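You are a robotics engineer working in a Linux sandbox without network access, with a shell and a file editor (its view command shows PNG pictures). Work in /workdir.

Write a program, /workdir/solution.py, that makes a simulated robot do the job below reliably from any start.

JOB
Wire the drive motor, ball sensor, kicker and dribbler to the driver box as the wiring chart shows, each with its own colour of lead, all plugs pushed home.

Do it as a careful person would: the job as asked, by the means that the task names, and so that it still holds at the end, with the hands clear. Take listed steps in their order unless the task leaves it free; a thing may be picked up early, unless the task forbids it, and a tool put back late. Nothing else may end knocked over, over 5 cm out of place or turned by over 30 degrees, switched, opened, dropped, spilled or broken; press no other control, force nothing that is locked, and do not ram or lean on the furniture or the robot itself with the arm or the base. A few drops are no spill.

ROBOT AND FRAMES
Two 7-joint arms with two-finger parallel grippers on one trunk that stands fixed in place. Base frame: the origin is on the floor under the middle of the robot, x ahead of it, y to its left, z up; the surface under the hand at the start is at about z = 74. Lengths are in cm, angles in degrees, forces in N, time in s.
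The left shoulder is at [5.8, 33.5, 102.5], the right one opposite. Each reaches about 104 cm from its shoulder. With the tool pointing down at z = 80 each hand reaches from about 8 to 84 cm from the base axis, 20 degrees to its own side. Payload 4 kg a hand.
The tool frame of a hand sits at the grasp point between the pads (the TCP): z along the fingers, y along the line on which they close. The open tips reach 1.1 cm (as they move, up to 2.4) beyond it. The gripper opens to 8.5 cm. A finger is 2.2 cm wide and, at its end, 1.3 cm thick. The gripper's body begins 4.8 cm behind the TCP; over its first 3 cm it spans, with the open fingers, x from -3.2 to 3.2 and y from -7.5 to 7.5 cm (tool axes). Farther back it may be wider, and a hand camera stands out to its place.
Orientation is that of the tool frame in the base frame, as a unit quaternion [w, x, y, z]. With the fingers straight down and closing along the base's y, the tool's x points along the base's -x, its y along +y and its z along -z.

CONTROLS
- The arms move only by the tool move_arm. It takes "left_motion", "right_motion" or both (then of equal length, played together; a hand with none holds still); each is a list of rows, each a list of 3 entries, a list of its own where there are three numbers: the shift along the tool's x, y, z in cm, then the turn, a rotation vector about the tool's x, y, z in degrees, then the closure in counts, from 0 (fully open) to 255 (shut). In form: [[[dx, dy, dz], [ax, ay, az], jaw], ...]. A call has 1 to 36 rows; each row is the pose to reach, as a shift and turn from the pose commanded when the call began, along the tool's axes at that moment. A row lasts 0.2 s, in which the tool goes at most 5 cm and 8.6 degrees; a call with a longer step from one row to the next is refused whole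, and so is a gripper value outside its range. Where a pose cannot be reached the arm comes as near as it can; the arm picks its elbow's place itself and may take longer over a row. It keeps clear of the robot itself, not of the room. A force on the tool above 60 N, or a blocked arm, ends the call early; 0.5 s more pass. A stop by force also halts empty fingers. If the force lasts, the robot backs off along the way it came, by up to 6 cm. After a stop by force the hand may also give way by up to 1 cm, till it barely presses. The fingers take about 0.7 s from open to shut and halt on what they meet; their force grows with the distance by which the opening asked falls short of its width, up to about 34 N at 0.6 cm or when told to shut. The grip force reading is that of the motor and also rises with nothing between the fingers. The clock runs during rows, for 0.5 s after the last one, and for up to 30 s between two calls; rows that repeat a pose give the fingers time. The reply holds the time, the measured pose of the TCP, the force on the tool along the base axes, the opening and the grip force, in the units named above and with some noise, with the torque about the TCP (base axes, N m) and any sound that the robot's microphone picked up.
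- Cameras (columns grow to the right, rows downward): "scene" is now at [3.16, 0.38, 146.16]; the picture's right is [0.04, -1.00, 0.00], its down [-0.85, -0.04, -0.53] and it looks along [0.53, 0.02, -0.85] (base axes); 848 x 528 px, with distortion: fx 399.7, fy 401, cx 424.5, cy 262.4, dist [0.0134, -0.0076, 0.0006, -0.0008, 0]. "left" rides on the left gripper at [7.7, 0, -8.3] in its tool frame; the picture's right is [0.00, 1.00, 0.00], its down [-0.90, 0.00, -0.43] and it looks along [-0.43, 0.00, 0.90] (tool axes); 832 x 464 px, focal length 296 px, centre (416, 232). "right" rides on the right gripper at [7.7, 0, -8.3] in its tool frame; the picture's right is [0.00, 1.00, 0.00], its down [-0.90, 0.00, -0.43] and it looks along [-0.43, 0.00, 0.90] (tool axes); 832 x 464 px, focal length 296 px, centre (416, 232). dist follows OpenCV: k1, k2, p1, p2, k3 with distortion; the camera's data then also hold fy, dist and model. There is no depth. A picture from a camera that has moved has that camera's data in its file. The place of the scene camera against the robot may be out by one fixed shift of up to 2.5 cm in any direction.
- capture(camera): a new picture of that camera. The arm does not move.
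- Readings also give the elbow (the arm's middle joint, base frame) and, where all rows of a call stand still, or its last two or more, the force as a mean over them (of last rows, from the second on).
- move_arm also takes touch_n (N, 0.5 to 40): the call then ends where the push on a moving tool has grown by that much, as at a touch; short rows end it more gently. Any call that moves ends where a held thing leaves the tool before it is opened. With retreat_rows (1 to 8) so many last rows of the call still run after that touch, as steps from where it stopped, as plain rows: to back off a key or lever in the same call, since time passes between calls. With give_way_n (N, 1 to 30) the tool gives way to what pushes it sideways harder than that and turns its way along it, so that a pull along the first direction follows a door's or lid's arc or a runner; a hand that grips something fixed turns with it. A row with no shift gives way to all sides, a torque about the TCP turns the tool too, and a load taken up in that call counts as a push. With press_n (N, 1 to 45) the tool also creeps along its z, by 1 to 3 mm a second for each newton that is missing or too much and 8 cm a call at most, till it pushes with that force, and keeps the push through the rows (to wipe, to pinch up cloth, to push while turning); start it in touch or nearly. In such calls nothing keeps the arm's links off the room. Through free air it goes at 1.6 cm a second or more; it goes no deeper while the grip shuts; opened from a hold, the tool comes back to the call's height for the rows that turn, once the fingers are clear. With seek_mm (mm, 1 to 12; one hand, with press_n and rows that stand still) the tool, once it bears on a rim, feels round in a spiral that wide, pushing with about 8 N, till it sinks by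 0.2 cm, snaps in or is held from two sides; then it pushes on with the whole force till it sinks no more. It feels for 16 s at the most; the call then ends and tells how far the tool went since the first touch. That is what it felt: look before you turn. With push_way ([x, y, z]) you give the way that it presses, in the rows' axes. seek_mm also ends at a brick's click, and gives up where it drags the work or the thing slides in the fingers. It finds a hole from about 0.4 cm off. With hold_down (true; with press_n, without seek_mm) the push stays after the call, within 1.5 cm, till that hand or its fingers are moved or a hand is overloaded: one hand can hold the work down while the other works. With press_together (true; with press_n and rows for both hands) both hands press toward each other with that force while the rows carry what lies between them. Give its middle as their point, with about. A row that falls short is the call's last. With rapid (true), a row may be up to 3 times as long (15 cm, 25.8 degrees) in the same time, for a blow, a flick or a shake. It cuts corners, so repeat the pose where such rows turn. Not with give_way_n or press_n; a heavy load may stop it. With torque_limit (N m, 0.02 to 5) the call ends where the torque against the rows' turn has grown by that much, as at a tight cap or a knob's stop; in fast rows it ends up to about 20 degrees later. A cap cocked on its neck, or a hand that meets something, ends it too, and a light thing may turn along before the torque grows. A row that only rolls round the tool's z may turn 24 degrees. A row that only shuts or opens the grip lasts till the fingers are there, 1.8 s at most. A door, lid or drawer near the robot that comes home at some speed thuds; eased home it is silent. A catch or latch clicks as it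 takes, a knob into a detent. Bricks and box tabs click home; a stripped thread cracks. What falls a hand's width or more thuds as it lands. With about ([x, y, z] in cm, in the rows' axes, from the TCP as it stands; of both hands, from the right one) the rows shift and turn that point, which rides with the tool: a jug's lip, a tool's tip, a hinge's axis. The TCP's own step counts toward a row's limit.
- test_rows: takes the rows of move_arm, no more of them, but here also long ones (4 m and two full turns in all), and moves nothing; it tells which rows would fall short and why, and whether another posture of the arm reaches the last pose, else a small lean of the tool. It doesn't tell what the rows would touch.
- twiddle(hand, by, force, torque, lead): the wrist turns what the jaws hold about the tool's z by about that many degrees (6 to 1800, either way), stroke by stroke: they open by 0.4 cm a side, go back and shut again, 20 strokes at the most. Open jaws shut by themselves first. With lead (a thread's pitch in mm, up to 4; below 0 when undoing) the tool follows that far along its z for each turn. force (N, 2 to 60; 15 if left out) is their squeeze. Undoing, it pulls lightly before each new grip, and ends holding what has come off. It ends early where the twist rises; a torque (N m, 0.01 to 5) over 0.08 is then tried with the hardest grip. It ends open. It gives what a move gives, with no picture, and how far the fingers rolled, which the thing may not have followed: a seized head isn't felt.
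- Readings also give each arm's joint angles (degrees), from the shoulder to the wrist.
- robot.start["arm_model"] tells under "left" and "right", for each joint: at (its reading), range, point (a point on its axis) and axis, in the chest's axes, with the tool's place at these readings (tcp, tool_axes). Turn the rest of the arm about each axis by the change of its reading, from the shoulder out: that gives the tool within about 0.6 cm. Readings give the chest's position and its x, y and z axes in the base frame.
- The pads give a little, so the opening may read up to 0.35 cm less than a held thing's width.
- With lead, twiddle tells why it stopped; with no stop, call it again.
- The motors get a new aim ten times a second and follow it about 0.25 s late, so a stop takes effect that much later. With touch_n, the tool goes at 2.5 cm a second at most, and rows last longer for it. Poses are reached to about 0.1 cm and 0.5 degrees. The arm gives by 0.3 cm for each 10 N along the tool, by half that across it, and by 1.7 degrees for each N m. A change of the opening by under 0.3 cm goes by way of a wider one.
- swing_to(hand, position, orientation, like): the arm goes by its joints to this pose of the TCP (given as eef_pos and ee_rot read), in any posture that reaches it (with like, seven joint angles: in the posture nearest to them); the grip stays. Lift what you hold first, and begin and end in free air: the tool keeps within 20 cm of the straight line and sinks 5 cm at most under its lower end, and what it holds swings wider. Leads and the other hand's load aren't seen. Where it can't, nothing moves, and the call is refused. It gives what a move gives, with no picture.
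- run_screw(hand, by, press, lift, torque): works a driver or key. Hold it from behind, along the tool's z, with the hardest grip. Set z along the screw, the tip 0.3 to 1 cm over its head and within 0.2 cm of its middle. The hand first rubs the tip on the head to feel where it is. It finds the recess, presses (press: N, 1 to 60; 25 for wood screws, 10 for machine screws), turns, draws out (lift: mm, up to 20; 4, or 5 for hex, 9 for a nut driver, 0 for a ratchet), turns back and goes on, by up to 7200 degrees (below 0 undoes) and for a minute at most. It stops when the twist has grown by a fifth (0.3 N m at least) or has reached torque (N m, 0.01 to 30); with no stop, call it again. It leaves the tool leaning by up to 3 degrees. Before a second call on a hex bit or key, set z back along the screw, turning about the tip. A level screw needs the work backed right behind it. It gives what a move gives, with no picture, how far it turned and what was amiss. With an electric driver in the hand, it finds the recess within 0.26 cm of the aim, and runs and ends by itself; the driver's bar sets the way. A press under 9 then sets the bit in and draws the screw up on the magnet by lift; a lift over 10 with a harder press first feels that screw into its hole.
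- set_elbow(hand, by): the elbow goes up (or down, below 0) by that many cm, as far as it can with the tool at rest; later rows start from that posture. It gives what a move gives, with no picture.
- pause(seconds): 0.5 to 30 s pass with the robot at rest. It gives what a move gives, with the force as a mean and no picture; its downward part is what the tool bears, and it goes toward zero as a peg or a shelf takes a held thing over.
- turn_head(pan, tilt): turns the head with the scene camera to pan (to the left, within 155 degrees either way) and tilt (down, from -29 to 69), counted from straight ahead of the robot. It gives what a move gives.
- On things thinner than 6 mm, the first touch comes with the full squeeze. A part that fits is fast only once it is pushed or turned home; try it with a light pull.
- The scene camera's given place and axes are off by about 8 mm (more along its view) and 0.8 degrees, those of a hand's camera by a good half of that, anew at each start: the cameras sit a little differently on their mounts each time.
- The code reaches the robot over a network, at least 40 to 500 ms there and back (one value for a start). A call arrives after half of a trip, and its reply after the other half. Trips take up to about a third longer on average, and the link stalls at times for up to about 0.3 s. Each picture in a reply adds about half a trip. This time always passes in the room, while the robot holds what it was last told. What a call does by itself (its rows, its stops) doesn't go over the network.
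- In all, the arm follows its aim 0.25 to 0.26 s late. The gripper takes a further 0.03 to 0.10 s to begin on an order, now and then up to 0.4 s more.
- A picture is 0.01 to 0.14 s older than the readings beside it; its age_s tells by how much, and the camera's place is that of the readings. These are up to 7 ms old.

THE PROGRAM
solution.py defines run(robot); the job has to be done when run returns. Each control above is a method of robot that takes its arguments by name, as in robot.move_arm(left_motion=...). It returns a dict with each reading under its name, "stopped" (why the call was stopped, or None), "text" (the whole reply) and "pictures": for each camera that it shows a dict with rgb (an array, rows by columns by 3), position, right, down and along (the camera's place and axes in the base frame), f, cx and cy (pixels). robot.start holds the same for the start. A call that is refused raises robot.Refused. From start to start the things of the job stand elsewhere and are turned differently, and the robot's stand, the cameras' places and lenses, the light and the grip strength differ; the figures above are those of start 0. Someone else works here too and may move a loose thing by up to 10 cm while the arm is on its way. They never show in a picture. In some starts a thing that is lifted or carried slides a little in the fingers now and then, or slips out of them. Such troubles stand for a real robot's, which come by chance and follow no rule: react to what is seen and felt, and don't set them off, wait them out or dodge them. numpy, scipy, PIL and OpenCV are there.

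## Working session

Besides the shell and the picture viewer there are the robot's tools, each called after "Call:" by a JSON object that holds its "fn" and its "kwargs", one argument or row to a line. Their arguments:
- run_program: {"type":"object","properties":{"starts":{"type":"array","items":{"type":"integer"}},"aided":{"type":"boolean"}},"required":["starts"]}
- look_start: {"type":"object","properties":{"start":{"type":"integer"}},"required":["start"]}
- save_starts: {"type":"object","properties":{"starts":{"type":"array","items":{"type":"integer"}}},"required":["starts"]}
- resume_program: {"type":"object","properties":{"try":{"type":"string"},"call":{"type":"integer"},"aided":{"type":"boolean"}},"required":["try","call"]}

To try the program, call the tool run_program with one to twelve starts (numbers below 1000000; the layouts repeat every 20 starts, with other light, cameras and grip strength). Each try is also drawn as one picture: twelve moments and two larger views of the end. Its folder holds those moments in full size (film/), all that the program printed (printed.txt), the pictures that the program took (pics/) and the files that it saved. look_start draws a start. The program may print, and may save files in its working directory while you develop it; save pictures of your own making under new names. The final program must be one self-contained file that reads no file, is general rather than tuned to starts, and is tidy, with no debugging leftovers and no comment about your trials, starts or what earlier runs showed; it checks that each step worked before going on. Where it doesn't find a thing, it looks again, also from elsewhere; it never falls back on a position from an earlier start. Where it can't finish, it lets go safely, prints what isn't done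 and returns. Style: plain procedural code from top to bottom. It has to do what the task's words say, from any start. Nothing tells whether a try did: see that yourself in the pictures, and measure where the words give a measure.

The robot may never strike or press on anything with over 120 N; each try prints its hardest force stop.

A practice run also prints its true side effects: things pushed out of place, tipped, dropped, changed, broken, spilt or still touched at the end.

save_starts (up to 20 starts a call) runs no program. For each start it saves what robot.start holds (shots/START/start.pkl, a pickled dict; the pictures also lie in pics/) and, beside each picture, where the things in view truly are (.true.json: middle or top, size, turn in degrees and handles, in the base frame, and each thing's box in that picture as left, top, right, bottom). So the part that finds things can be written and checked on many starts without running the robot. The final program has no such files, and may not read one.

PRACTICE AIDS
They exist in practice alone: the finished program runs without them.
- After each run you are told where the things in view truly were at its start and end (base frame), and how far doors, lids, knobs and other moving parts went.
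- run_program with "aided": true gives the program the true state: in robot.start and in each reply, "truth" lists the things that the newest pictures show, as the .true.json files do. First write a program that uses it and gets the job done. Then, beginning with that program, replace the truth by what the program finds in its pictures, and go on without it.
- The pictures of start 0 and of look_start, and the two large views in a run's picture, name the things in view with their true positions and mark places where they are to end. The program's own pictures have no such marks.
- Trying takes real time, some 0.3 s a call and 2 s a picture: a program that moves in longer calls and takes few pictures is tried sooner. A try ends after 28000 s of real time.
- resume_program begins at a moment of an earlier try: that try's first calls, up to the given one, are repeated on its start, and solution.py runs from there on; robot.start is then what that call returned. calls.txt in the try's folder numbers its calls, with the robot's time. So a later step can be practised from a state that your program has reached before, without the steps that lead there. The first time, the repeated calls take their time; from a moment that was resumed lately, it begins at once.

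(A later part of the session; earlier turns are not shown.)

```bash
cd /workdir; ls dev runs; wc -l dev/*.py; cat dev/p1_head.py
```

```text
dev:
base.py
build.py
cal.py
cal2.py
calls.py
col.py
hook.py
kin.py
mont.py
off.py
p1_head.py
p2_see.py
p3_plugs.py
p4_handle.py
p5_main.py
pics.py
plugdim.py
rigdim.py
sc.py
show.sh
sum.sh
t_main.py
vis.py

runs:
002_start0
003_start0
004_start0
005_start0
006_start0
007_start13
007_start3
008_start13
008_start17
008_start3
008_start9
009_start0
010_start0
011_start0
011_start2
011_start4
011_start5
011_start6
011_start7
012_start6
013_start0
013_start1
013_start3
013_start5
013_start6
013_start9
014_start1
015_start1
   47 dev/base.py
   15 dev/build.py
   69 dev/cal.py
   19 dev/cal2.py
   11 dev/calls.py
   30 dev/col.py
   50 dev/hook.py
   27 dev/kin.py
   19 dev/mont.py
   88 dev/off.py
  324 dev/p1_head.py
  272 dev/p2_see.py
  244 dev/p3_plugs.py
  375 dev/p4_handle.py
  107 dev/p5_main.py
    9 dev/pics.py
   20 dev/plugdim.py
   22 dev/rigdim.py
   12 dev/sc.py
   16 dev/t_main.py
   23 dev/vis.py
 1799 total
"""Wire the test rig's four devices to its driver box as the wiring chart shows.

Lengths are in cm, angles in degrees. Once the rig is found, places are given in its frame: the
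origin lies on the table under the middle of the row of sockets, x points into the sockets, y to
the left and z up. A plug's frame sits in the middle of its body, with x towards its pin.
"""
from functools import lru_cache
from itertools import permutations, product
from types import SimpleNamespace

import cv2
import numpy as np
from scipy import ndimage
from scipy.optimize import least_squares
from scipy.spatial import ConvexHull, KDTree
from scipy.spatial.transform import Rotation

X, Y, Z = np.eye(3)

# The robot.
TABLE_Z = 74.0
SHOULDER = np.array([5.8, 33.5, 102.5])
UPPER_ARM, FOREARM, WRIST_TO_TCP = 42.1, 31.5, 31.0
JOINT_LIMITS = np.array([175, 126, 175, 145, 175, 117, 175])
ELBOW_OUT = 55.0                  # how far the elbow is kept swung outwards from the top
CAMERA_IN_TOOL = np.array([7.9, 0.0, -9.3])
TIP = 2.37                        # how far the nearly shut fingers reach beyond the TCP
GIVE = 0.045                      # how far the hand gives for each newton
FINGER_ROW = 255                  # the fingers show only below this row of a hand's picture
FULL_GAP = 8.53
PARK = (40, 50, 110)
FLIPPING_PLACES = ((38, 32, 110), (34, 44, 110), (42, 24, 112), PARK)

# The rig, and the blocks (lowest x, least and greatest |y|, top) that the hand stays out of.
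SOCKETS = np.array([[0.0, y, 4.25] for y in (30.0, 17.0, 5.4, 1.8, -1.8, -5.4, -17.0, -30.0)])
DEVICES, PORTS = (0, 1, 6, 7), (2, 3, 4, 5)
SOCKET_RADIUS = 0.75
RIG_BLOCKS = ((-0.7, 0, 35.8, 1.05), (0.0, 0, 34.5, 7.0), (1.4, 12, 34.5, 10.5),
              (2.2, 12, 34.5, 13.0), (4.4, 0, 12, 9.0), (8.0, 0, 45, 27.0))

# The leads: hue, least saturation and length of the pin for each colour.
HUE = {'red': 2.0, 'yellow': 46.0, 'blue': 221.0, 'green': 135.0}
LEAST_SATURATION = {'red': 0.33, 'yellow': 0.35, 'blue': 0.33, 'green': 0.25}
PIN = {'red': 1.0, 'yellow': 1.4, 'blue': 1.0, 'green': 1.0}
PLUG_HALF = np.array([1.4, 0.7, 0.7])
PLUG_WIDTH = 2 * PLUG_HALF[1]
PLUG_ROUNDING = 0.33
RELIEF_END = -2.4
CABLE_RADIUS = 0.19
CLEARLY_SEEN = 0.5                # the share of a plug's outline that has to show
LEAD_LENGTH = 46.5                # from the middle of one plug to that of the other

# The handling.
TABLE_FRONT = 25.0                # leads are kept beyond this distance from the robot
HOVER = 9.0                       # how far over a grip the hand takes its last look
CABLE_GAP, RELEASE_GAP = 1.6, 2.4
CARRY_HEIGHT, DRAG_HEIGHT = 6.5, 2.0
TUG = 5.5                         # the most that a lead is pulled with; more could unplug it
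HOME_WITHIN = 0.15
STANDOFF = 0.6                    # between pin and socket before the push


class Unfinished(Exception):
    """The job cannot be carried on."""


# ---------------------------------------------------------------- geometry

def turned(order, angles):
    return Rotation.from_euler(order, angles, degrees=True).as_matrix()


def unit(vector):
    return vector / np.linalg.norm(vector)


def wrapped(angle):
    return (angle + 180.0) % 360.0 - 180.0


def heading(yaw):
    return np.array([np.cos(np.radians(yaw)), np.sin(np.radians(yaw)), 0.0])


def yaw_of(direction):
    return float(np.degrees(np.arctan2(direction[1], direction[0])))


def tool_axes(angles):
    """Fingers down, the camera behind them as seen along yaw; lean tips the fingers forward."""
    yaw, lean, roll = angles
    return turned('ZXY', [yaw, roll, 180.0 - lean])


def tool_angles(axes):
    yaw, roll, pitch = Rotation.from_matrix(axes @ turned('Y', 180)).as_euler('ZXY', degrees=True)
    return np.array([yaw, -pitch, roll])


def ball(radius, count=60):
    height = np.linspace(-1, 1, count)
    angle = np.arange(count) * np.pi * (3 - np.sqrt(5))
    width = np.sqrt(1 - height ** 2)
    return radius * np.c_[height, width * np.cos(angle), width * np.sin(angle)]


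def ring(x, radius, count=16):
    angle = np.arange(count) * 2 * np.pi / count
    return np.c_[np.full(count, x), radius * np.cos(angle), radius * np.sin(angle)]


@lru_cache
def plug_parts(colour):
    """Points on the convex parts of a plug: body, strain relief, start of the cable and pin."""
    corners = np.array(list(product((-1, 1), repeat=3))) * (PLUG_HALF - PLUG_ROUNDING)
    return ((corners[:, None] + ball(PLUG_ROUNDING, 120)).reshape(-1, 3),
            np.r_[ring(-PLUG_HALF[0], 0.42), ring(RELIEF_END, 0.28)],
            np.r_[ring(RELIEF_END, CABLE_RADIUS), ring(RELIEF_END - 1, CABLE_RADIUS)],
            np.r_[ring(PLUG_HALF[0], 0.28), ring(PLUG_HALF[0] + PIN[colour], 0.2)])


def new_plug(colour, centre, axes):
    return SimpleNamespace(colour=colour, centre=centre, axes=axes, quality=0.0)


def seated_plug(colour, socket):
    return new_plug(colour, SOCKETS[socket] - PLUG_HALF[0] * X, np.eye(3))


def on_plug(plug, points):
    return plug.centre + points @ plug.axes.T


# ---------------------------------------------------------------- moving

def new_hand(name, side, start):
    return SimpleNamespace(name=name, side=side, jaw=0, yaw=0.0, parked=False,
                           flipped=start[f'{name}_joint angles'][5] < 0, origin=TABLE_Z * Z,
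                           frame=np.eye(3), mount=np.zeros(6), camera_offset=np.zeros(3))


def to_rig(hand, point):
    return (np.asarray(point, float) - hand.origin) @ hand.frame


def to_base(hand, point):
    return hand.origin + hand.frame @ point


def reading(job, hand, name):
    return job.now[f'{hand.name}_{name}']


def tool_pose(job, hand):
    w, x, y, z = reading(job, hand, 'ee_rot')
    axes = Rotation.from_quat([x, y, z, w]).as_matrix()
    return to_rig(hand, reading(job, hand, 'eef_pos')), hand.frame.T @ axes


def current_angles(job, hand):
    angles = tool_angles(tool_pose(job, hand)[1])
    angles[0] = hand.yaw + wrapped(angles[0] - hand.yaw)
    return angles


def send_rows(job, hand, rows, **options):
    job.now = job.robot.move_arm(**{f'{hand.name}_motion': rows}, **options)
    return not job.now['stopped']


def move(job, hand, stops, step=3.0, turn=7.0, settle=0, **options):
    """Go straight from stop to stop, each a place and its angles; False if cut short."""
    place, angles = tool_pose(job, hand)[0], current_angles(job, hand)
    path = []
    for goal, goal_angles in stops:
        shift, change = np.asarray(goal) - place, np.asarray(goal_angles) - angles
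        count = int(np.ceil(max(np.linalg.norm(shift) / step, np.linalg.norm(change) / turn, 1)))
        path += [(place + shift * k / count, angles + change * k / count)
                 for k in range(1, count + 1)]
        place, angles = path[-1]
    path += path[-1:] * settle
    while path:
        start, axes = tool_pose(job, hand)
        start_yaw, rows = current_angles(job, hand)[0], []
        while path and len(rows) < 36 and abs(path[0][1][0] - start_yaw) < 150:
            place, angles = path.pop(0)
            rotation = Rotation.from_matrix(axes.T @ tool_axes(angles)).as_rotvec(degrees=True)
            rows.append([((place - start) @ axes).tolist(), rotation.tolist(), hand.jaw])
        hand.yaw = (start_yaw + angles[0]) / 2
        if not send_rows(job, hand, rows, **options):
            return False
        if np.linalg.norm(tool_pose(job, hand)[0] - place) > 1.5:
            return False
    return True


def shift_by(job, hand, shift, **options):
    goal = tool_pose(job, hand)[0] + shift
    return move(job, hand, [(goal, current_angles(job, hand))], **options)


def line_up(job, hand, place, angles, **options):
    """Go to a pose and take out most of what is left of the error; False if cut short."""
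    goal, goal_angles = place, angles
    for _ in range(3):
        if not move(job, hand, [(goal, goal_angles)], step=1.0, settle=1, **options):
            return False
        now, now_angles = tool_pose(job, hand)[0], current_angles(job, hand)
        if np.linalg.norm(now - place) < 0.1 and np.abs(now_angles - angles).max() < 0.6:
            break
        goal, goal_angles = (now + place) / 2, (now_angles + angles) / 2
    return True


def jaw_for(gap):
    return int(round(255 * (1 - gap / FULL_GAP)))


def set_gap(job, hand, gap):
    hand.jaw = jaw_for(gap)
    send_rows(job, hand, [[[0, 0, 0], [0, 0, 0], hand.jaw]] * 3)
    return reading(job, hand, 'finger_gap')


def elbow_circle(hand, place, axes):
    """From the shoulder, mirrored to the left arm: the wrist, and the elbow by its swing."""
    wrist = to_base(hand, place - WRIST_TO_TCP * axes[:, 2]) * [1, hand.side, 1] - SHOULDER
    reach, line = np.linalg.norm(wrist), unit(wrist)
    along = min((reach ** 2 + UPPER_ARM ** 2 - FOREARM ** 2) / (2 * reach), UPPER_ARM - 0.01)
    top = unit(Z - line * line[2]) * np.sqrt(UPPER_ARM ** 2 - along ** 2)
    return wrist, along * line, np.array([top, np.cross(top, line)])


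def posture(hand, place, angles, flipped):
    """The joint angles that give this pose with the elbow out and the wrist flipped or not."""
    wrist, middle, spokes = elbow_circle(hand, place, tool_axes(angles))
    elbow = middle + heading(ELBOW_OUT)[:2] @ spokes
    upper, fore = unit(elbow), unit(wrist - elbow)
    hinge = unit(np.cross(upper, fore))
    mirror = np.diag([1, hand.side, 1])
    tool = mirror @ hand.frame @ tool_axes(angles) @ mirror @ turned('Z', 180)
    frames = [np.c_[np.cross(hinge, upper), hinge, upper],
              np.c_[np.cross(hinge, fore), hinge, fore].T @ tool]
    first, last = Rotation.from_matrix(frames).as_euler('ZYZ', degrees=True)
    if flipped:
        last = wrapped(last * [1, -1, 1] + [180, 0, 180])
    return np.r_[first * [-1, 1, 1], np.degrees(np.arccos(upper @ fore)), last]


def joint_room(hand, poses, flipped):
    """The least distance of any joint from its end along these poses."""
    joints = np.unwrap([posture(hand, *pose, flipped) for pose in poses], period=360, axis=0)
    return min((JOINT_LIMITS - np.abs(joints)).min(), joints[:, 3].min() - 15)


def ease_elbow(job, hand):
    _, middle, spokes = elbow_circle(hand, *tool_pose(job, hand))
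    elbow = reading(job, hand, 'elbow') * np.array([1, hand.side, 1]) - SHOULDER - middle
    swing = yaw_of(spokes @ elbow)
    if swing > 3 and abs(swing - ELBOW_OUT) > 14:
        by = (heading(ELBOW_OUT)[:2] @ spokes - elbow)[2]
        try:
            job.now = job.robot.set_elbow(hand=hand.name, by=float(by))
        except job.robot.Refused:
            print(f'the {hand.name} elbow stays where it is')


def travel(job, hand, place, angles, **options):
    """A long straight move, made in stages so that the elbow stays out."""
    start, start_angles = tool_pose(job, hand)[0], current_angles(job, hand)
    shift, change = np.asarray(place) - start, np.asarray(angles) - start_angles
    count = int(np.ceil(max(np.linalg.norm(shift) / 24, np.linalg.norm(change) / 100, 0.1)))
    for stage in np.arange(1, count + 1) / count:
        stop = start + stage * shift, start_angles + stage * change
        if not move(job, hand, [stop], **options):
            return False
        ease_elbow(job, hand)
    return True


def rise(job, hand, height):
    """Bring the hand straight up, and out from over the rig."""
    place, angles = tool_pose(job, hand)[0], current_angles(job, hand)
    if place[2] < height - 1:
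        above = np.array([place[0], place[1], height])
        upright = (angles[0], 0, 0)
        move(job, hand, [(above, angles), ([min(above[0], -8), above[1], height], upright)])


def set_wrist(job, hand, flipped, places):
    """Swing the arm, out at its side, into the posture with the wrist flipped or not."""
    for place in places:
        place = to_rig(hand, np.array(place) * [1, hand.side, 1])
        travel(job, hand, place, (0, 0, 0), step=4.0)
        for state in dict.fromkeys((hand.flipped, flipped)):
            try:
                job.now = job.robot.swing_to(
                    hand=hand.name, position=to_base(hand, place).tolist(),
                    orientation=[0.0, 0.0, 1.0, 0.0],
                    like=posture(hand, place, (0, 0, 0), state).tolist())
            except job.robot.Refused:
                continue
        hand.yaw, hand.flipped = 0.0, reading(job, hand, 'joint angles')[5] < 0
        if hand.flipped == flipped:
            return


def park(job, hand):
    if not hand.parked:
        rise(job, hand, 24)
        hand.jaw = 0
        set_wrist(job, hand, hand.flipped, [PARK])
        hand.parked = True


def take_over(job, hand, flipped=None):
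    """Make this hand the working one, with the other out of the way."""
    for other in job.hands:
        if other is not hand:
            park(job, other)
    if flipped is not None and flipped != hand.flipped:
        rise(job, hand, 24)
        set_wrist(job, hand, flipped, FLIPPING_PLACES)
    hand.parked = False
```

```bash
cd /workdir; cat dev/p3_plugs.py
```

```text
# ---------------------------------------------------------------- measuring a plug

def outside(hull, pixels):
    return (pixels @ hull.equations[:, :2].T + hull.equations[:, 2]).max(1)


def outline(view, plug):
    """Points of the plug, in its frame, that make up its coloured outline, with their normals."""
    parts = plug_parts(plug.colour)
    hulls = [ConvexHull(project(view, on_plug(plug, part))) for part in parts]
    points, normals = [], []
    for part, hull, count in zip(parts, hulls, (56, 24)):
        corners = np.r_[hull.vertices, hull.vertices[0]]
        sides = np.diff(hull.points[corners], axis=0)
        run = np.r_[0, np.cumsum(np.linalg.norm(sides, axis=1))]
        along = np.linspace(0, run[-1], count, endpoint=False)
        rim = np.array([np.interp(along, run, values) for values in part[corners].T]).T
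        side = sides[np.searchsorted(run, along, 'right') - 1]
        pixels = project(view, on_plug(plug, rim))
        free = np.all([outside(other, pixels) > 1 for other in hulls if other is not hull], axis=0)
        points.append(rim[free])
        normals.append((side[:, ::-1] * [1, -1] / np.linalg.norm(side, axis=1)[:, None])[free])
    return np.vstack(points), np.vstack(normals)


def find_edges(view, colour, pixels, normals, reach):
    """Where the colour ends along each normal, and whether it does so within reach."""
    steps = np.arange(-reach - 1.5, reach + 1.6, 0.5)
    inside = sample(view.masks[colour], pixels[:, None] + steps[:, None] * normals[:, None])
    best = (np.cumsum(inside - 0.5, axis=1) - 0.1 * np.abs(steps)).argmax(1)
    edges = pixels + steps[best, None] * normals
    steps_across = np.arange(-2.0, 2.6, 0.5)
    tint = sample(view.tints[colour], edges[:, None] + steps_across[:, None] * normals[:, None])
    inner, outer = tint[:, :2].mean(1), tint[:, -1]
    share = np.clip((tint - outer[:, None]) / np.maximum(inner - outer, 1)[:, None], 0, 1)
    edges += (0.5 * share.sum(1) - 1.95)[:, None] * normals
    covered = sample(view.leads & ~view.masks[colour], edges + 2.5 * normals) > 0.5
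    return edges, (best > 1) & (best < len(steps) - 3) & ~covered & in_picture(view, edges, 3)


def fit_plug(views, guess, doubt, reaches):
    """Move a plug from a guess till its outline lies on its colour's edges in all views.

    doubt is how far the guess may be out, along and about the plug's axes; reaches are the
    lengths within which edges are sought, round by round.
    """
    def placed(values):
        return new_plug(guess.colour, on_plug(guess, values[:3]),
                        guess.axes @ turned('XYZ', values[3:6]))

    def misses(values):
        plug = placed(values)
        return np.concatenate([((project(view, on_plug(plug, points)) - edges) * normals).sum(1)
                               for view, points, normals, edges in seen]) + values[6]

    def costs(values):
        return np.r_[weights * misses(values), values / np.r_[doubt, 0.4]]

    values = np.zeros(7)
    for reach in reaches:
        plug, seen, count = placed(values), [], 0
        for view in views:
            points, normals = outline(view, plug)
            scale = view.f / np.linalg.norm(plug.centre - view.place)
            pixels = project(view, on_plug(plug, points))
            edges, found = find_edges(view, plug.colour, pixels, normals, reach * scale)
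            seen.append((view, points[found], normals[found], edges[found]))
            count += np.sum(found | (sample(~view.dark, pixels - 2 * normals) > 0.5))
        for _ in range(2):
            weights = 0.7 / np.hypot(1, misses(values) / max(0.3 * reach * scale, 0.7))
            values = least_squares(costs, values, method='lm', max_nfev=30).x
    plug = placed(values)
    plug.quality = (np.abs(misses(values)) < max(0.07 * scale, 0.7)).sum() / max(count, 40)
    return plug


def seated(views, colour, socket):
    """The plug that stands in this socket, fully or not, or None."""
    plug = fit_plug(views, seated_plug(colour, socket), (0.6, 0.05, 0.03, 12, 1.5, 1.5),
                    (0.9, 0.4, 0.2, 0.12))
    off_line = np.linalg.norm((plug.centre - SOCKETS[socket])[1:])
    return plug if plug.quality > 0.4 and off_line < 0.25 and plug.centre[0] > -2.7 else None


def stands_out(plug):
    return -PLUG_HALF[0] - plug.centre[0]


# ---------------------------------------------------------------- mapping the leads

def mark_leads(view):
    """For each colour, the pixels along its middle and how deep every pixel lies inside it."""
    view.spines, view.depths = {}, {}
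    for colour, mask in view.masks.items():
        blobs, _ = ndimage.label(mask, np.ones((3, 3)))
        mask = mask & (np.bincount(blobs.ravel()) > 10)[blobs]
        inner, outer = (cv2.distanceTransform(side.astype(np.uint8), cv2.DIST_L2, 0)
                        for side in (mask, ~mask))
        depth = ndimage.gaussian_filter(np.where(mask, inner, 1 - np.minimum(outer, 50)), 0.8)
        bend = ndimage.laplace(depth)
        near = mask & (bend < -0.3)
        steps = -np.array(np.gradient(depth))[::-1, near].T / bend[near, None]
        view.spines[colour] = (np.argwhere(near)[:, ::-1] + steps)[np.abs(steps).max(1) < 0.6]
        view.depths[colour] = np.where(view.leads | view.dark, np.maximum(depth, 0.3), depth)
    return view


def depth_inside(view, colour, points):
    """How far inside this colour the points show; next to nothing where they are hidden."""
    distance = (points - view.place) @ view.axes[:, 2]
    return sample(view.depths[colour], project(view, points)) * distance / view.f


def balls_at(view, colour, pixels, heights):
    """Centre and radius of what shows at these pixels, were it at these heights."""
    rays = (np.c_[(pixels - view.middle) / view.f, np.ones(len(pixels))] @ view.axes.T)[:, None]
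    centres = view.place + rays * (heights[..., None] - view.place[2]) / rays[..., 2:].clip(-9, -0.2)
    return np.dstack([centres, depth_inside(view, colour, centres)])


def lead_balls(views, colour, plugs):
    """For each view, balls strung along a lead, each at the height that suits the others best.

    What shows within the outline of these plugs is left out.
    """
    heights = np.r_[CABLE_RADIUS, np.arange(0.3, 9.0, 0.08)]
    strings = []
    for view in views:
        pixels = view.spines[colour]
        for plug, part in product(plugs, plug_parts(colour)[:2]):
            pixels = pixels[outside(ConvexHull(project(view, on_plug(plug, part))), pixels) > 1]
        balls = balls_at(view, colour, pixels, heights)
        misses = sum(np.clip(balls[..., 3] + 0.1 - depth_inside(other, colour, balls[..., :3]), 0, 0.8)
                     for other in views if other is not view)
        balls = balls[np.arange(len(balls)), (misses + 0.012 * heights).argmin(1)]
        strings.append(balls[balls[:, 0] < 0.3])
    return strings


def within(plug, points, half):
    return np.all(np.abs((points[..., :3] - plug.centre) @ plug.axes) < half, axis=-1)


def likeliest_plug(views, colour, centres, known):
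    """The plug, at one of these centres and pointing any way, that the views bear out best."""
    solid = [(x, y, 0) for x in (-1, -0.5, 0, 0.5, 1) for y in (-0.35, 0.35)]
    solid += [(x, 0, 0) for x in (-1.7, -2.0, -2.3, -2.6, -3.0)]
    around = [(x, side * y, 0) for side in (-1, 1) for x, y in
              ((-2.1, 0.8), (-1, 1.1), (0, 1.1), (1, 1.1), (1.8, 0.4), (2.1, 0.05))]
    turns = turned('Z', np.arange(0, 360, 15)[:, None])
    points = centres[:, None, None] + np.array(solid + around) @ turns.transpose(0, 2, 1)
    filled = np.clip([depth_inside(view, colour, points) / 0.15 for view in views], -1, 1)
    for plug in known:
        filled[:, within(plug, points, (2.2, 0.8, 2.0))] = -1
    scores = (filled[..., :len(solid)].mean((0, 3)) - 0.6 * filled[..., len(solid):].min(0).mean(2))
    place, turn = np.unravel_index(scores.argmax(), scores.shape)
    return fit_plug(views, new_plug(colour, centres[place], turns[turn]), (0.5, 0.5, 0.4, 10, 10, 12),
                    (0.6, 0.35, 0.2, 0.15))


def loose_plugs(views, colour, known):
    """The plugs of a lead, sought where it is thick, other than those known already."""
    balls = np.vstack(lead_balls(views, colour, known))
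    steps = 0.5 * np.array(list(product((-1, 0, 1), (-1, 0, 1), [0])))
    centres = (balls[balls[:, 3] > 0.45, None, :3] + steps).reshape(-1, 3)
    centres[:, 2] = np.maximum(centres[:, 2], PLUG_HALF[2])
    centres = np.unique(np.round(centres / 0.35), axis=0) * 0.35
    plugs = list(known)
    while len(plugs) < 2:
        for plug in plugs:
            centres = centres[~within(plug, centres, (2.5, 1.1, 1.3))]
        if not len(centres):
            break
        plugs.append(likeliest_plug(views, colour, centres, plugs))
    return plugs[len(known):]


def plug_balls(plug):
    corner = PLUG_HALF - PLUG_ROUNDING
    centres = list(product(np.linspace(-corner[0], corner[0], 6), *np.outer(corner[1:], (-1, 1))))
    centres += [(x, 0, 0) for x in (-2.0, -1.6, 1.6, PLUG_HALF[0] + PIN[plug.colour] - 0.3)]
    return np.c_[on_plug(plug, np.array(centres)), np.full(len(centres), PLUG_ROUNDING)]


def cable_balls(views, colour, plugs):
    """Balls along a cable. One that no second view bears out takes the height of one nearby."""
    strings = lead_balls(views, colour, [plug for plug in plugs if plug.quality > CLEARLY_SEEN])
    trees = [KDTree(string[:, :3]) for string in strings]
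    agreed = [sum(tree.query(string[:, :3])[0] < 0.3 for tree in trees) > 1 for string in strings]
    balls = [np.vstack([string[sure] for string, sure in zip(strings, agreed)])]
    for view, string, sure in zip(views, strings, agreed):
        pixels = project(view, string[~sure, :3])
        nearest = KDTree(project(view, balls[0][:, :3])).query(pixels, distance_upper_bound=15)[1]
        heights = np.r_[balls[0][:, 2], CABLE_RADIUS][nearest, None]
        balls.append(balls_at(view, colour, pixels, heights)[:, 0])
    balls = np.vstack(balls)
    balls[balls[:, 3] < 0.4, 3] = CABLE_RADIUS
    balls[balls[:, 2] < 0.45, 2] = CABLE_RADIUS
    return balls[balls[:, 0] < 0.3]


def map_table(views, wiring):
    """The plug in each socket, the loose plugs and the cables, as these views show them."""
    scene = SimpleNamespace(views=views, seats={}, loose=[], cables={})
    for colour, sockets in wiring.items():
        seats = {socket: plug for socket in sockets if (plug := seated(views, colour, socket))}
        loose = loose_plugs(views, colour, seats.values())
        scene.seats.update(seats)
        scene.loose += loose
        scene.cables[colour] = cable_balls(views, colour, [*seats.values(), *loose])
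    return scene


def cable_path(plug, balls):
    """Points along the cable, a good centimetre apart, from a plug onwards."""
    path, way = [on_plug(plug, RELIEF_END * X)], -plug.axes[:, 0]
    while len(balls) and len(path) < 36:
        offsets = balls[:, :3] - path[-1]
        distance = np.linalg.norm(offsets, axis=1) + 1e-9
        cost = distance + 5 * (1 - offsets @ way / distance) + 9 * (distance < 1)
        if cost.min() > 3.6:
            break
        close = np.linalg.norm(offsets - offsets[cost.argmin()], axis=1) < 0.5
        way = unit(offsets[close].mean(0))
        path.append(balls[close, :3].mean(0))


def obstacles(scene, but_plug=None, but_cable=None):
    """The balls of all leads, but for one plug and for the cable of a colour along some points."""
    balls = [plug_balls(plug) for plug in [*scene.seats.values(), *scene.loose]
             if plug is not but_plug and plug.quality > CLEARLY_SEEN]
    for colour, cable in scene.cables.items():
        if but_cable and colour == but_cable[0] and len(cable):
            cable = cable[distance_to_path(cable[:, :3], but_cable[1]) > 0.6]
        balls.append(cable)
    return np.vstack(balls)


def distance_to_path(points, path):
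    fine = np.linspace(path[:-1], path[1:], 5).reshape(-1, 3) if len(path) > 1 else path
    return KDTree(fine * [1, 1, 0.6]).query(points * [1, 1, 0.6])[0]
```

```bash
cd /workdir; cat dev/p4_handle.py
```

```text
# ---------------------------------------------------------------- choosing a grip

def hand_shape(gap):
    """Fingers and body, each by its half sizes along x and y at heights over the finger tips."""
    pad = gap / 2
    return (np.array([[0, 1.1, pad + 1.3], [3.6, 1.1, pad + 1.3], [4.3, 1.35, pad + 2.7],
                      [5.1, 1.35, pad + 3.3], [9.3, 1.35, 6.6], [10.3, 1.35, 6.4]]),
            np.array([[4.5, 1.95, pad + 1.6], [7.1, 1.95, 2.6], [7.2, 3.2, 3.8], [10.2, 3.2, 3.8],
                      [10.3, 3.8, 4.3], [26, 4.5, 4.5]]))


@lru_cache
def hand_points(gap):
    edges = np.vstack([np.linspace(part[:-1], part[1:], 6).reshape(-1, 3)
                       for part in hand_shape(gap)])
    quarter = np.c_[edges[:, 1:], TIP - edges[:, 0]]
    return np.vstack([quarter * [x, y, 1] for x, y in product((-1, 1), (-1, 0, 1))]
                     + [CAMERA_IN_TOOL + ball(3.2)])


def rig_clearance(place, axes, gap):
    x, y, z = (place + hand_points(gap) @ axes.T).T
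    return min(np.max([front - x, least - np.abs(y), np.abs(y) - most, z - top], axis=0).min()
               for front, least, most, top in RIG_BLOCKS)


def lead_clearance(balls, place, axes, gap):
    """How far the fingers stay from these balls as they come down along the tool and shut."""
    x, y, z = ((balls[:, :3] - place) @ axes).T
    heights, half_x, half_y = hand_shape(gap)[0].T
    apart = np.max([np.abs(x) - np.interp(TIP - z, heights, half_x),
                    np.abs(y) - np.interp(TIP - z, heights, half_y), z - TIP], axis=0)
    return (apart - balls[:, 3]).min(initial=9.0)


def new_grip(balls, place, angles, gap, cost):
    """A pose for the open fingers with its cost, or None if the rig or a lead is in the way."""
    axes = tool_axes(angles)
    room = lead_clearance(balls, place, axes, gap)
    if room < 0.02 or min(rig_clearance(place - back * axes[:, 2], axes, gap)
                          for back in (0, HOVER / 2, HOVER)) < 0.15:
        return None
    return SimpleNamespace(place=place, angles=angles, gap=gap, room=room,
                           cost=cost + 4 * max(0.4 - room, 0))


def fits_at_socket(hold):
    place, angles = pose_for(hold, SOCKETS[0] - PLUG_HALF[0] * X)
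    return angles[1] < 35 and rig_clearance(place, tool_axes(angles), RELEASE_GAP) > 0.1


def plug_grips(scene, plug):
    """The free ways to take a plug by its sides, the least troublesome first."""
    tail = on_plug(plug, np.outer((-1.5, -3.2), X))
    balls = obstacles(scene, plug, (plug.colour, tail))
    balls = balls[np.linalg.norm(balls[:, :2] - plug.centre[:2], axis=1) < 9]
    pitch = np.degrees(np.arcsin(plug.axes[2, 0]))
    grips = []
    for lean, ahead, depth, gap in product((10, 4, 20), (0.2, 0.6, 1.0, -0.2), (1.9, 2.25),
                                           (3.0, 2.4, 2.0)):
        angles = np.array([yaw_of(plug.axes[:, 0]), lean + pitch, 0])
        axes = tool_axes(angles)
        place = plug.centre - axes @ [-ahead, 0, depth]
        lack = max(0.12 - (place + hand_points(gap) @ axes.T)[:, 2].min(), 0)
        cost = (0.03 * abs(lean - 10) + 0.8 * abs(ahead - 0.2) + 1.5 * (depth - 1.9)
                + 0.4 * (3.0 - gap))
        grip = new_grip(balls, place - lack * axes[:, 2], angles, gap, cost)
        if grip and fits_at_socket(hold_of(plug, grip.place, axes)):
            grip.end_angles = np.array([0, lean, 0])
            grips.append(grip)
    return sorted(grips, key=lambda grip: grip.cost)


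def cable_grips(scene, plug):
    """The free ways to take a plug's cable, each with the length of lead up to the plug."""
    path = cable_path(plug, scene.cables[plug.colour])
    lengths = np.cumsum(np.r_[-RELIEF_END, np.linalg.norm(np.diff(path, axis=0), axis=1)])
    grips = []
    for index in range(1, len(path) - 1):
        if lengths[index] > 27:
            break
        point, yaw = path[index], yaw_of(path[index - 1] - path[index + 1])
        balls = obstacles(scene, None, (plug.colour, path[max(index - 2, 0):index + 3]))
        for turn, lean in product((0, 180), (0, 12)):
            angles = np.array([wrapped(yaw + turn), lean, 0])
            tips = np.r_[point[:2], max(point[2] - 0.9, 0) + 1.1 * np.sin(np.radians(lean))]
            grip = new_grip(balls, tips - TIP * tool_axes(angles)[:, 2], angles, CABLE_GAP,
                            0.06 * lengths[index] + 0.03 * lean + 0.3 * point[2])
            if grip:
                grip.point, grip.length, grip.trail = point, lengths[index], path[:index + 4]
                grips.append(grip)
    return sorted(grips, key=lambda grip: grip.cost)


def reachable(hand, flipped, grip, end, end_angles=None):
    """The grip, turned the way round in which the arm can also go on to this end, or None."""
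    yaw = grip.angles[0]
    for start_yaw in (yaw, yaw - 360 * np.sign(yaw))[:1 + (abs(yaw) > 150)]:
        start = np.r_[start_yaw, grip.angles[1:]]
        change = 0 if end_angles is None else end_angles - start
        poses = [(grip.place + share * (end - grip.place), start + share * change)
                 for share in (1, 0.75, 0.5, 0.25, 0)] + [(grip.place + HOVER * Z, start)]
        if joint_room(hand, poses, flipped) > 5:
            return SimpleNamespace(**{**vars(grip), 'angles': start})
    return None


def best_grip(hand, flipped, grips, socket):
    """The first of these grips from which the arm can also bring the plug to the socket."""
    hopeless = set()
    for grip in grips:
        if tuple(grip.angles) not in hopeless:
            found = reachable(hand, flipped, grip, SOCKETS[socket] + [-2, 0, 2], grip.end_angles)
            if found:
                return found
            hopeless.add(tuple(grip.angles))
    return None


def table_places(hand):
    """Places before the rig to which a lead may be brought."""
    places = plane_points(-20 * X, X, Y, 12, 44, 2.0).reshape(-1, 3)
    return places[places[:, 0] + hand.origin[0] > TABLE_FRONT]


def crowding(balls, places, wanted):
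    return np.maximum(wanted - KDTree(balls[:, :2]).query(places[:, :2])[0], 0)


def plan_drag(job, scene, plug, grip):
    """Where to pull the gripped cable so that its plug comes to lie in the open, and the cost."""
    balls = obstacles(scene, plug, (plug.colour, grip.trail))
    balls = balls[~within(plug, balls, (2.2, 1.0, 1.5))]
    start, goals, ends = grip.point * [1, 1, 0], table_places(job.hands[0]), plug.centre * [1, 1, 0]
    hanging, snags = KDTree(balls[balls[:, 2] > DRAG_HEIGHT - 0.5, :2]), 0
    for share in np.linspace(0, 1, 16):
        fingers = start + share * (goals - start)
        trail = ends - fingers
        ends = fingers + trail * np.minimum(
            grip.length / np.linalg.norm(trail, axis=1, keepdims=True), 1)
        snags = np.maximum(snags, 2.0 - hanging.query(fingers[:, :2])[0])
    pulled = np.linalg.norm(goals - start, axis=1)
    costs = (1.0 * crowding(balls, ends, 4.5) + 0.4 * crowding(balls, goals, 2.5) + 0.8 * snags
             + 0.5 * np.maximum(ends[:, 0] + 9, 0) + 0.04 * pulled
             - 0.4 * trail[:, 0] / np.linalg.norm(trail, axis=1)
             + 9 * (np.linalg.norm((ends - plug.centre)[:, :2], axis=1) < 3))
    for mate in scene.seats.values():
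        if mate.colour == plug.colour:
            spare = LEAD_LENGTH - grip.length - np.linalg.norm(goals - mate.centre, axis=1)
            costs += 2 * np.maximum(7 - spare, 0)
    grip.note_end = ends[costs.argmin()]
    return goals[costs.argmin()], costs.min()


# ---------------------------------------------------------------- taking and carrying a lead

def hover_over(job, hand, grip):
    """Bring the open fingers over a grip, keeping out from over the rig; gives a view or None."""
    place = grip.place - HOVER * tool_axes(grip.angles)[:, 2]
    hand.jaw = jaw_for(grip.gap)
    rise(job, hand, 16)
    if (travel(job, hand, [min(place[0], -10), place[1], 18], grip.angles)
            and move(job, hand, [(place, grip.angles)], step=2.0, settle=1)):
        return mark_leads(look(job, hand))
    return None


def come_down(job, hand, grip, allowance):
    """Lower the open fingers along the tool onto a grip; False if they stop short of it."""
    hand.jaw = jaw_for(grip.gap)
    along = tool_axes(grip.angles)[:, 2]
    if (move(job, hand, [(grip.place - (HOVER - 1) * along, grip.angles)])
            and line_up(job, hand, grip.place - 2.2 * along, grip.angles, touch_n=4)):
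        move(job, hand, [(grip.place, grip.angles)], step=0.25, settle=1, touch_n=3)
    note('down', tool_pose(job, hand)[0] - grip.place, reading(job, hand, 'force'))
    return tool_pose(job, hand)[0][2] < grip.place[2] + allowance


def shut_on(job, hand, width):
    """Shut in two stages, the second only if nothing wider than expected is in the fingers."""
    first = set_gap(job, hand, width + 0.15)
    note('first', first, reading(job, hand, 'finger_force'), reading(job, hand, 'force'))
    if first > width + 0.27 or np.linalg.norm(reading(job, hand, 'force')) > 7:
        return False
    set_gap(job, hand, 0)
    note('gap', reading(job, hand, 'finger_gap'), reading(job, hand, 'force'))
    return holds(job, hand, width)


def holds(job, hand, width):
    return abs(reading(job, hand, 'finger_gap') - width) < 0.2


def let_go(job, hand, gap):
    set_gap(job, hand, gap)
    shift_by(job, hand, 7 * Z, step=1.5, settle=1)


def hold_of(plug, tcp, axes):
    """How a plug lies in the tool frame once the fingers have shut on it."""
    along = plug.axes[:, 0] @ axes
    lean = np.degrees(np.arctan2(along[2], -along[0]))
    return new_plug(plug.colour, (plug.centre - tcp) @ axes * [1, 0, 1], tool_axes((0, lean, 0)).T)


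def held_plug(job, hand, hold):
    tcp, axes = tool_pose(job, hand)
    return new_plug(hold.colour, tcp + axes @ hold.centre, axes @ hold.axes)


def pose_for(hold, centre):
    """The tool's pose that puts the held plug here, pointing at the sockets."""
    along = hold.axes[:, 0]
    angles = np.array([0, np.degrees(np.arctan2(along[2], -along[0])), 0])
    return centre - tool_axes(angles) @ hold.centre, angles


def look_closer(job, step):
    """Hover over a step's grip and map the table anew; gives the scene and the plug, or None."""
    view = hover_over(job, step.hand, step.grip)
    if view is None:
        return None, None
    scene = map_table([view, *step.scene.views], job.wiring)
    alike = [plug for plug in [*scene.seats.values(), *scene.loose]
             if plug.colour == step.plug.colour and within(step.plug, plug.centre, 1.0)]
    return scene, next(iter(alike), None)


def take_plug(job, step):
    """Look at the step's plug closely and grip it; gives how it lies in the tool frame, or None."""
    hand = step.hand
    scene, plug = look_closer(job, step)
    if plug is None:
        return None
    seen = fit_plug(scene.views[:1], plug, (0.4, 0.4, 0.04, 3, 2, 5), (0.5, 0.25, 0.12))
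    note('close', desc(plug), desc(seen))
    if seen.quality < CLEARLY_SEEN or plug.axes[:, 0] @ step.plug.axes[:, 0] < 0.9:
        return None
    plug.centre, plug.axes = seen.centre, seen.axes
    grip = best_grip(hand, hand.flipped, plug_grips(scene, plug), step.socket)
    note('grip', grip)
    if grip is None or abs(grip.angles[0] - current_angles(job, hand)[0]) > 40:
        return None
    if come_down(job, hand, grip, 0.35) and shut_on(job, hand, PLUG_WIDTH):
        return hold_of(plug, *tool_pose(job, hand))
    let_go(job, hand, grip.gap)
    return None


def carry(job, hand, hold, socket):
    """Bring the held plug low over the table to just before its socket."""
    standoff = seated_plug(hold.colour, socket).centre - (PIN[hold.colour] + STANDOFF) * X
    place, angles = pose_for(hold, standoff)
    start, start_angles = tool_pose(job, hand)[0], current_angles(job, hand)
    height = place[2] + CARRY_HEIGHT - standoff[2]
    stops = [(start + 1.5 * Z, start_angles), ([min(start[0], -8), start[1], height], start_angles)]
    return (move(job, hand, stops, touch_n=TUG)
            and travel(job, hand, [-8, place[1], height], angles, touch_n=TUG)
            and move(job, hand, [(np.r_[place[:2], height], angles), (place, angles)], touch_n=TUG)
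            and holds(job, hand, PLUG_WIDTH))


def put_down(job, step, hold):
    """Lay the held plug on a free spot of the table nearby."""
    hand = step.hand
    if reading(job, hand, 'finger_gap') > 0.5:
        centre, places = held_plug(job, hand, hold).centre, table_places(hand)
        costs = (crowding(obstacles(step.scene, step.plug), places, 4.0)
                 + 0.15 * np.linalg.norm(places - centre, axis=1)
                 + 0.15 * np.linalg.norm(places - step.plug.centre, axis=1))
        shift = places[costs.argmin()] - centre
        shift_by(job, hand, min(-8 - centre[0], 0) * X, touch_n=TUG)
        shift_by(job, hand, (places[costs.argmin()] - held_plug(job, hand, hold).centre) * [1, 1, 0],
                 touch_n=TUG)
        shift_by(job, hand, (shift[2] + PLUG_HALF[2] + 0.3) * Z, step=0.4, touch_n=3)
    let_go(job, hand, 3.0)


def drag_free(job, step):
    """Pull a plug that cannot be gripped into the open by its cable; True if it was pulled."""
    hand = step.hand
    scene, plug = look_closer(job, step)
    if scene is None:
        return False
    grips = [grip for grip in cable_grips(scene, plug or step.plug)
             if np.linalg.norm(grip.point - step.grip.point) < 2
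             and abs(wrapped(grip.angles[0] - step.grip.angles[0])) < 30
             and depth_inside(scene.views[0], step.plug.colour, grip.point[None])[0] > 0.05]
    if not grips:
        return False
    grip = grips[0]
    grip.angles[0] = step.grip.angles[0] + wrapped(grip.angles[0] - step.grip.angles[0])
    note('cable grip', grip.place, grip.angles, grip.room, grip.length)
    pulled = come_down(job, hand, grip, 0.2) and shut_on(job, hand, 2 * CABLE_RADIUS)
    if pulled:
        start, end = grip.place + DRAG_HEIGHT * Z, grip.place + step.goal - grip.point
        stops = [start, np.r_[end[:2], start[2]]]
        pulled = move(job, hand, [(stop, grip.angles) for stop in stops], touch_n=TUG)
        note('dragged', pulled, tool_pose(job, hand)[0], reading(job, hand, 'finger_gap'), reading(job, hand, 'force'))
        shift_by(job, hand, (TIP + 1 - tool_pose(job, hand)[0][2]) * Z, step=0.4, touch_n=3)
    let_go(job, hand, CABLE_GAP)
    return pulled


# ---------------------------------------------------------------- pushing a plug home

def see_hold(job, hand, hold):
    """How the plug lies in the tool frame by a new picture, or None if it does not show well."""
    view, guess = look(job, hand), held_plug(job, hand, hold)
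    plug = fit_plug([view], guess, (0.3, 0.03, 0.3, 0.5, 8, 0.5), (0.8, 0.4, 0.2, 0.1))
    seen = hold_of(plug, *tool_pose(job, hand))
    note('hold', seen.centre, pose_for(seen, np.zeros(3))[1][1], round(plug.quality, 2), 'was', hold.centre, pose_for(hold, np.zeros(3))[1][1])
    return seen if plug.quality > CLEARLY_SEEN else None


def short_of_home(job, hand, hold):
    return stands_out(held_plug(job, hand, hold))


def push_home(job, hand, hold, force):
    """Feel the held plug into its socket and push; True if it snaps in or goes all the way."""
    way = X @ tool_pose(job, hand)[1]
    send_rows(job, hand, [[[0, 0, 0], [0, 0, 0], hand.jaw]] * 3, press_n=force, seek_mm=5,
              push_way=way.tolist())
    note('pushed', short_of_home(job, hand, hold), reading(job, hand, 'force'), job.now['stopped'][30:90] if job.now['stopped'] else None)
    return 'snap' in job.now['text'] or short_of_home(job, hand, hold) < 0.08


def relieve(job, hand):
    """Give way till the hand no longer presses on what it holds."""
    for _ in range(2):
        axes = tool_pose(job, hand)[1]
        force = np.array(reading(job, hand, 'force')) @ hand.frame @ axes
        if np.linalg.norm(force) > 3:
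            send_rows(job, hand, [[(GIVE * force).tolist(), [0, 0, 0], hand.jaw]] * 2)


def insert(job, hand, hold, socket):
    """Line the held plug up and push it home; gives the hold as last seen and whether it is in."""
    standoff = seated_plug(hold.colour, socket).centre - (PIN[hold.colour] + STANDOFF) * X
    for force in (18, 22, 26):
        seen = see_hold(job, hand, hold)
        if seen is None or not fits_at_socket(seen):
            break
        hold = seen
        line_up(job, hand, *pose_for(hold, standoff), touch_n=TUG)
        shift_by(job, hand, (STANDOFF - 0.1) * X, step=0.1, touch_n=3)
        if push_home(job, hand, hold, force):
            return hold, True
        shift_by(job, hand, (standoff[0] - held_plug(job, hand, hold).centre[0]) * X, step=0.3)
    return hold, False


def plug_in(job, step):
    """Take the step's plug, bring it to its socket and push it home; True if it shows home."""
    hand = step.hand
    hold = take_plug(job, step)
    if hold is None:
        return False
    if step.plug is step.scene.seats.get(step.socket):
        push_home(job, hand, hold, 24)
    else:
        is_in = carry(job, hand, hold, step.socket)
        if is_in:
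            hold, is_in = insert(job, hand, hold, step.socket)
        if not is_in:
            put_down(job, step, hold)
            return False
    relieve(job, hand)
    let_go(job, hand, RELEASE_GAP)
    plug = seated([look(job, hand)], hold.colour, step.socket)
    note('seat', step.socket, plug and desc(plug))
    return plug is not None and stands_out(plug) < HOME_WITHIN
```

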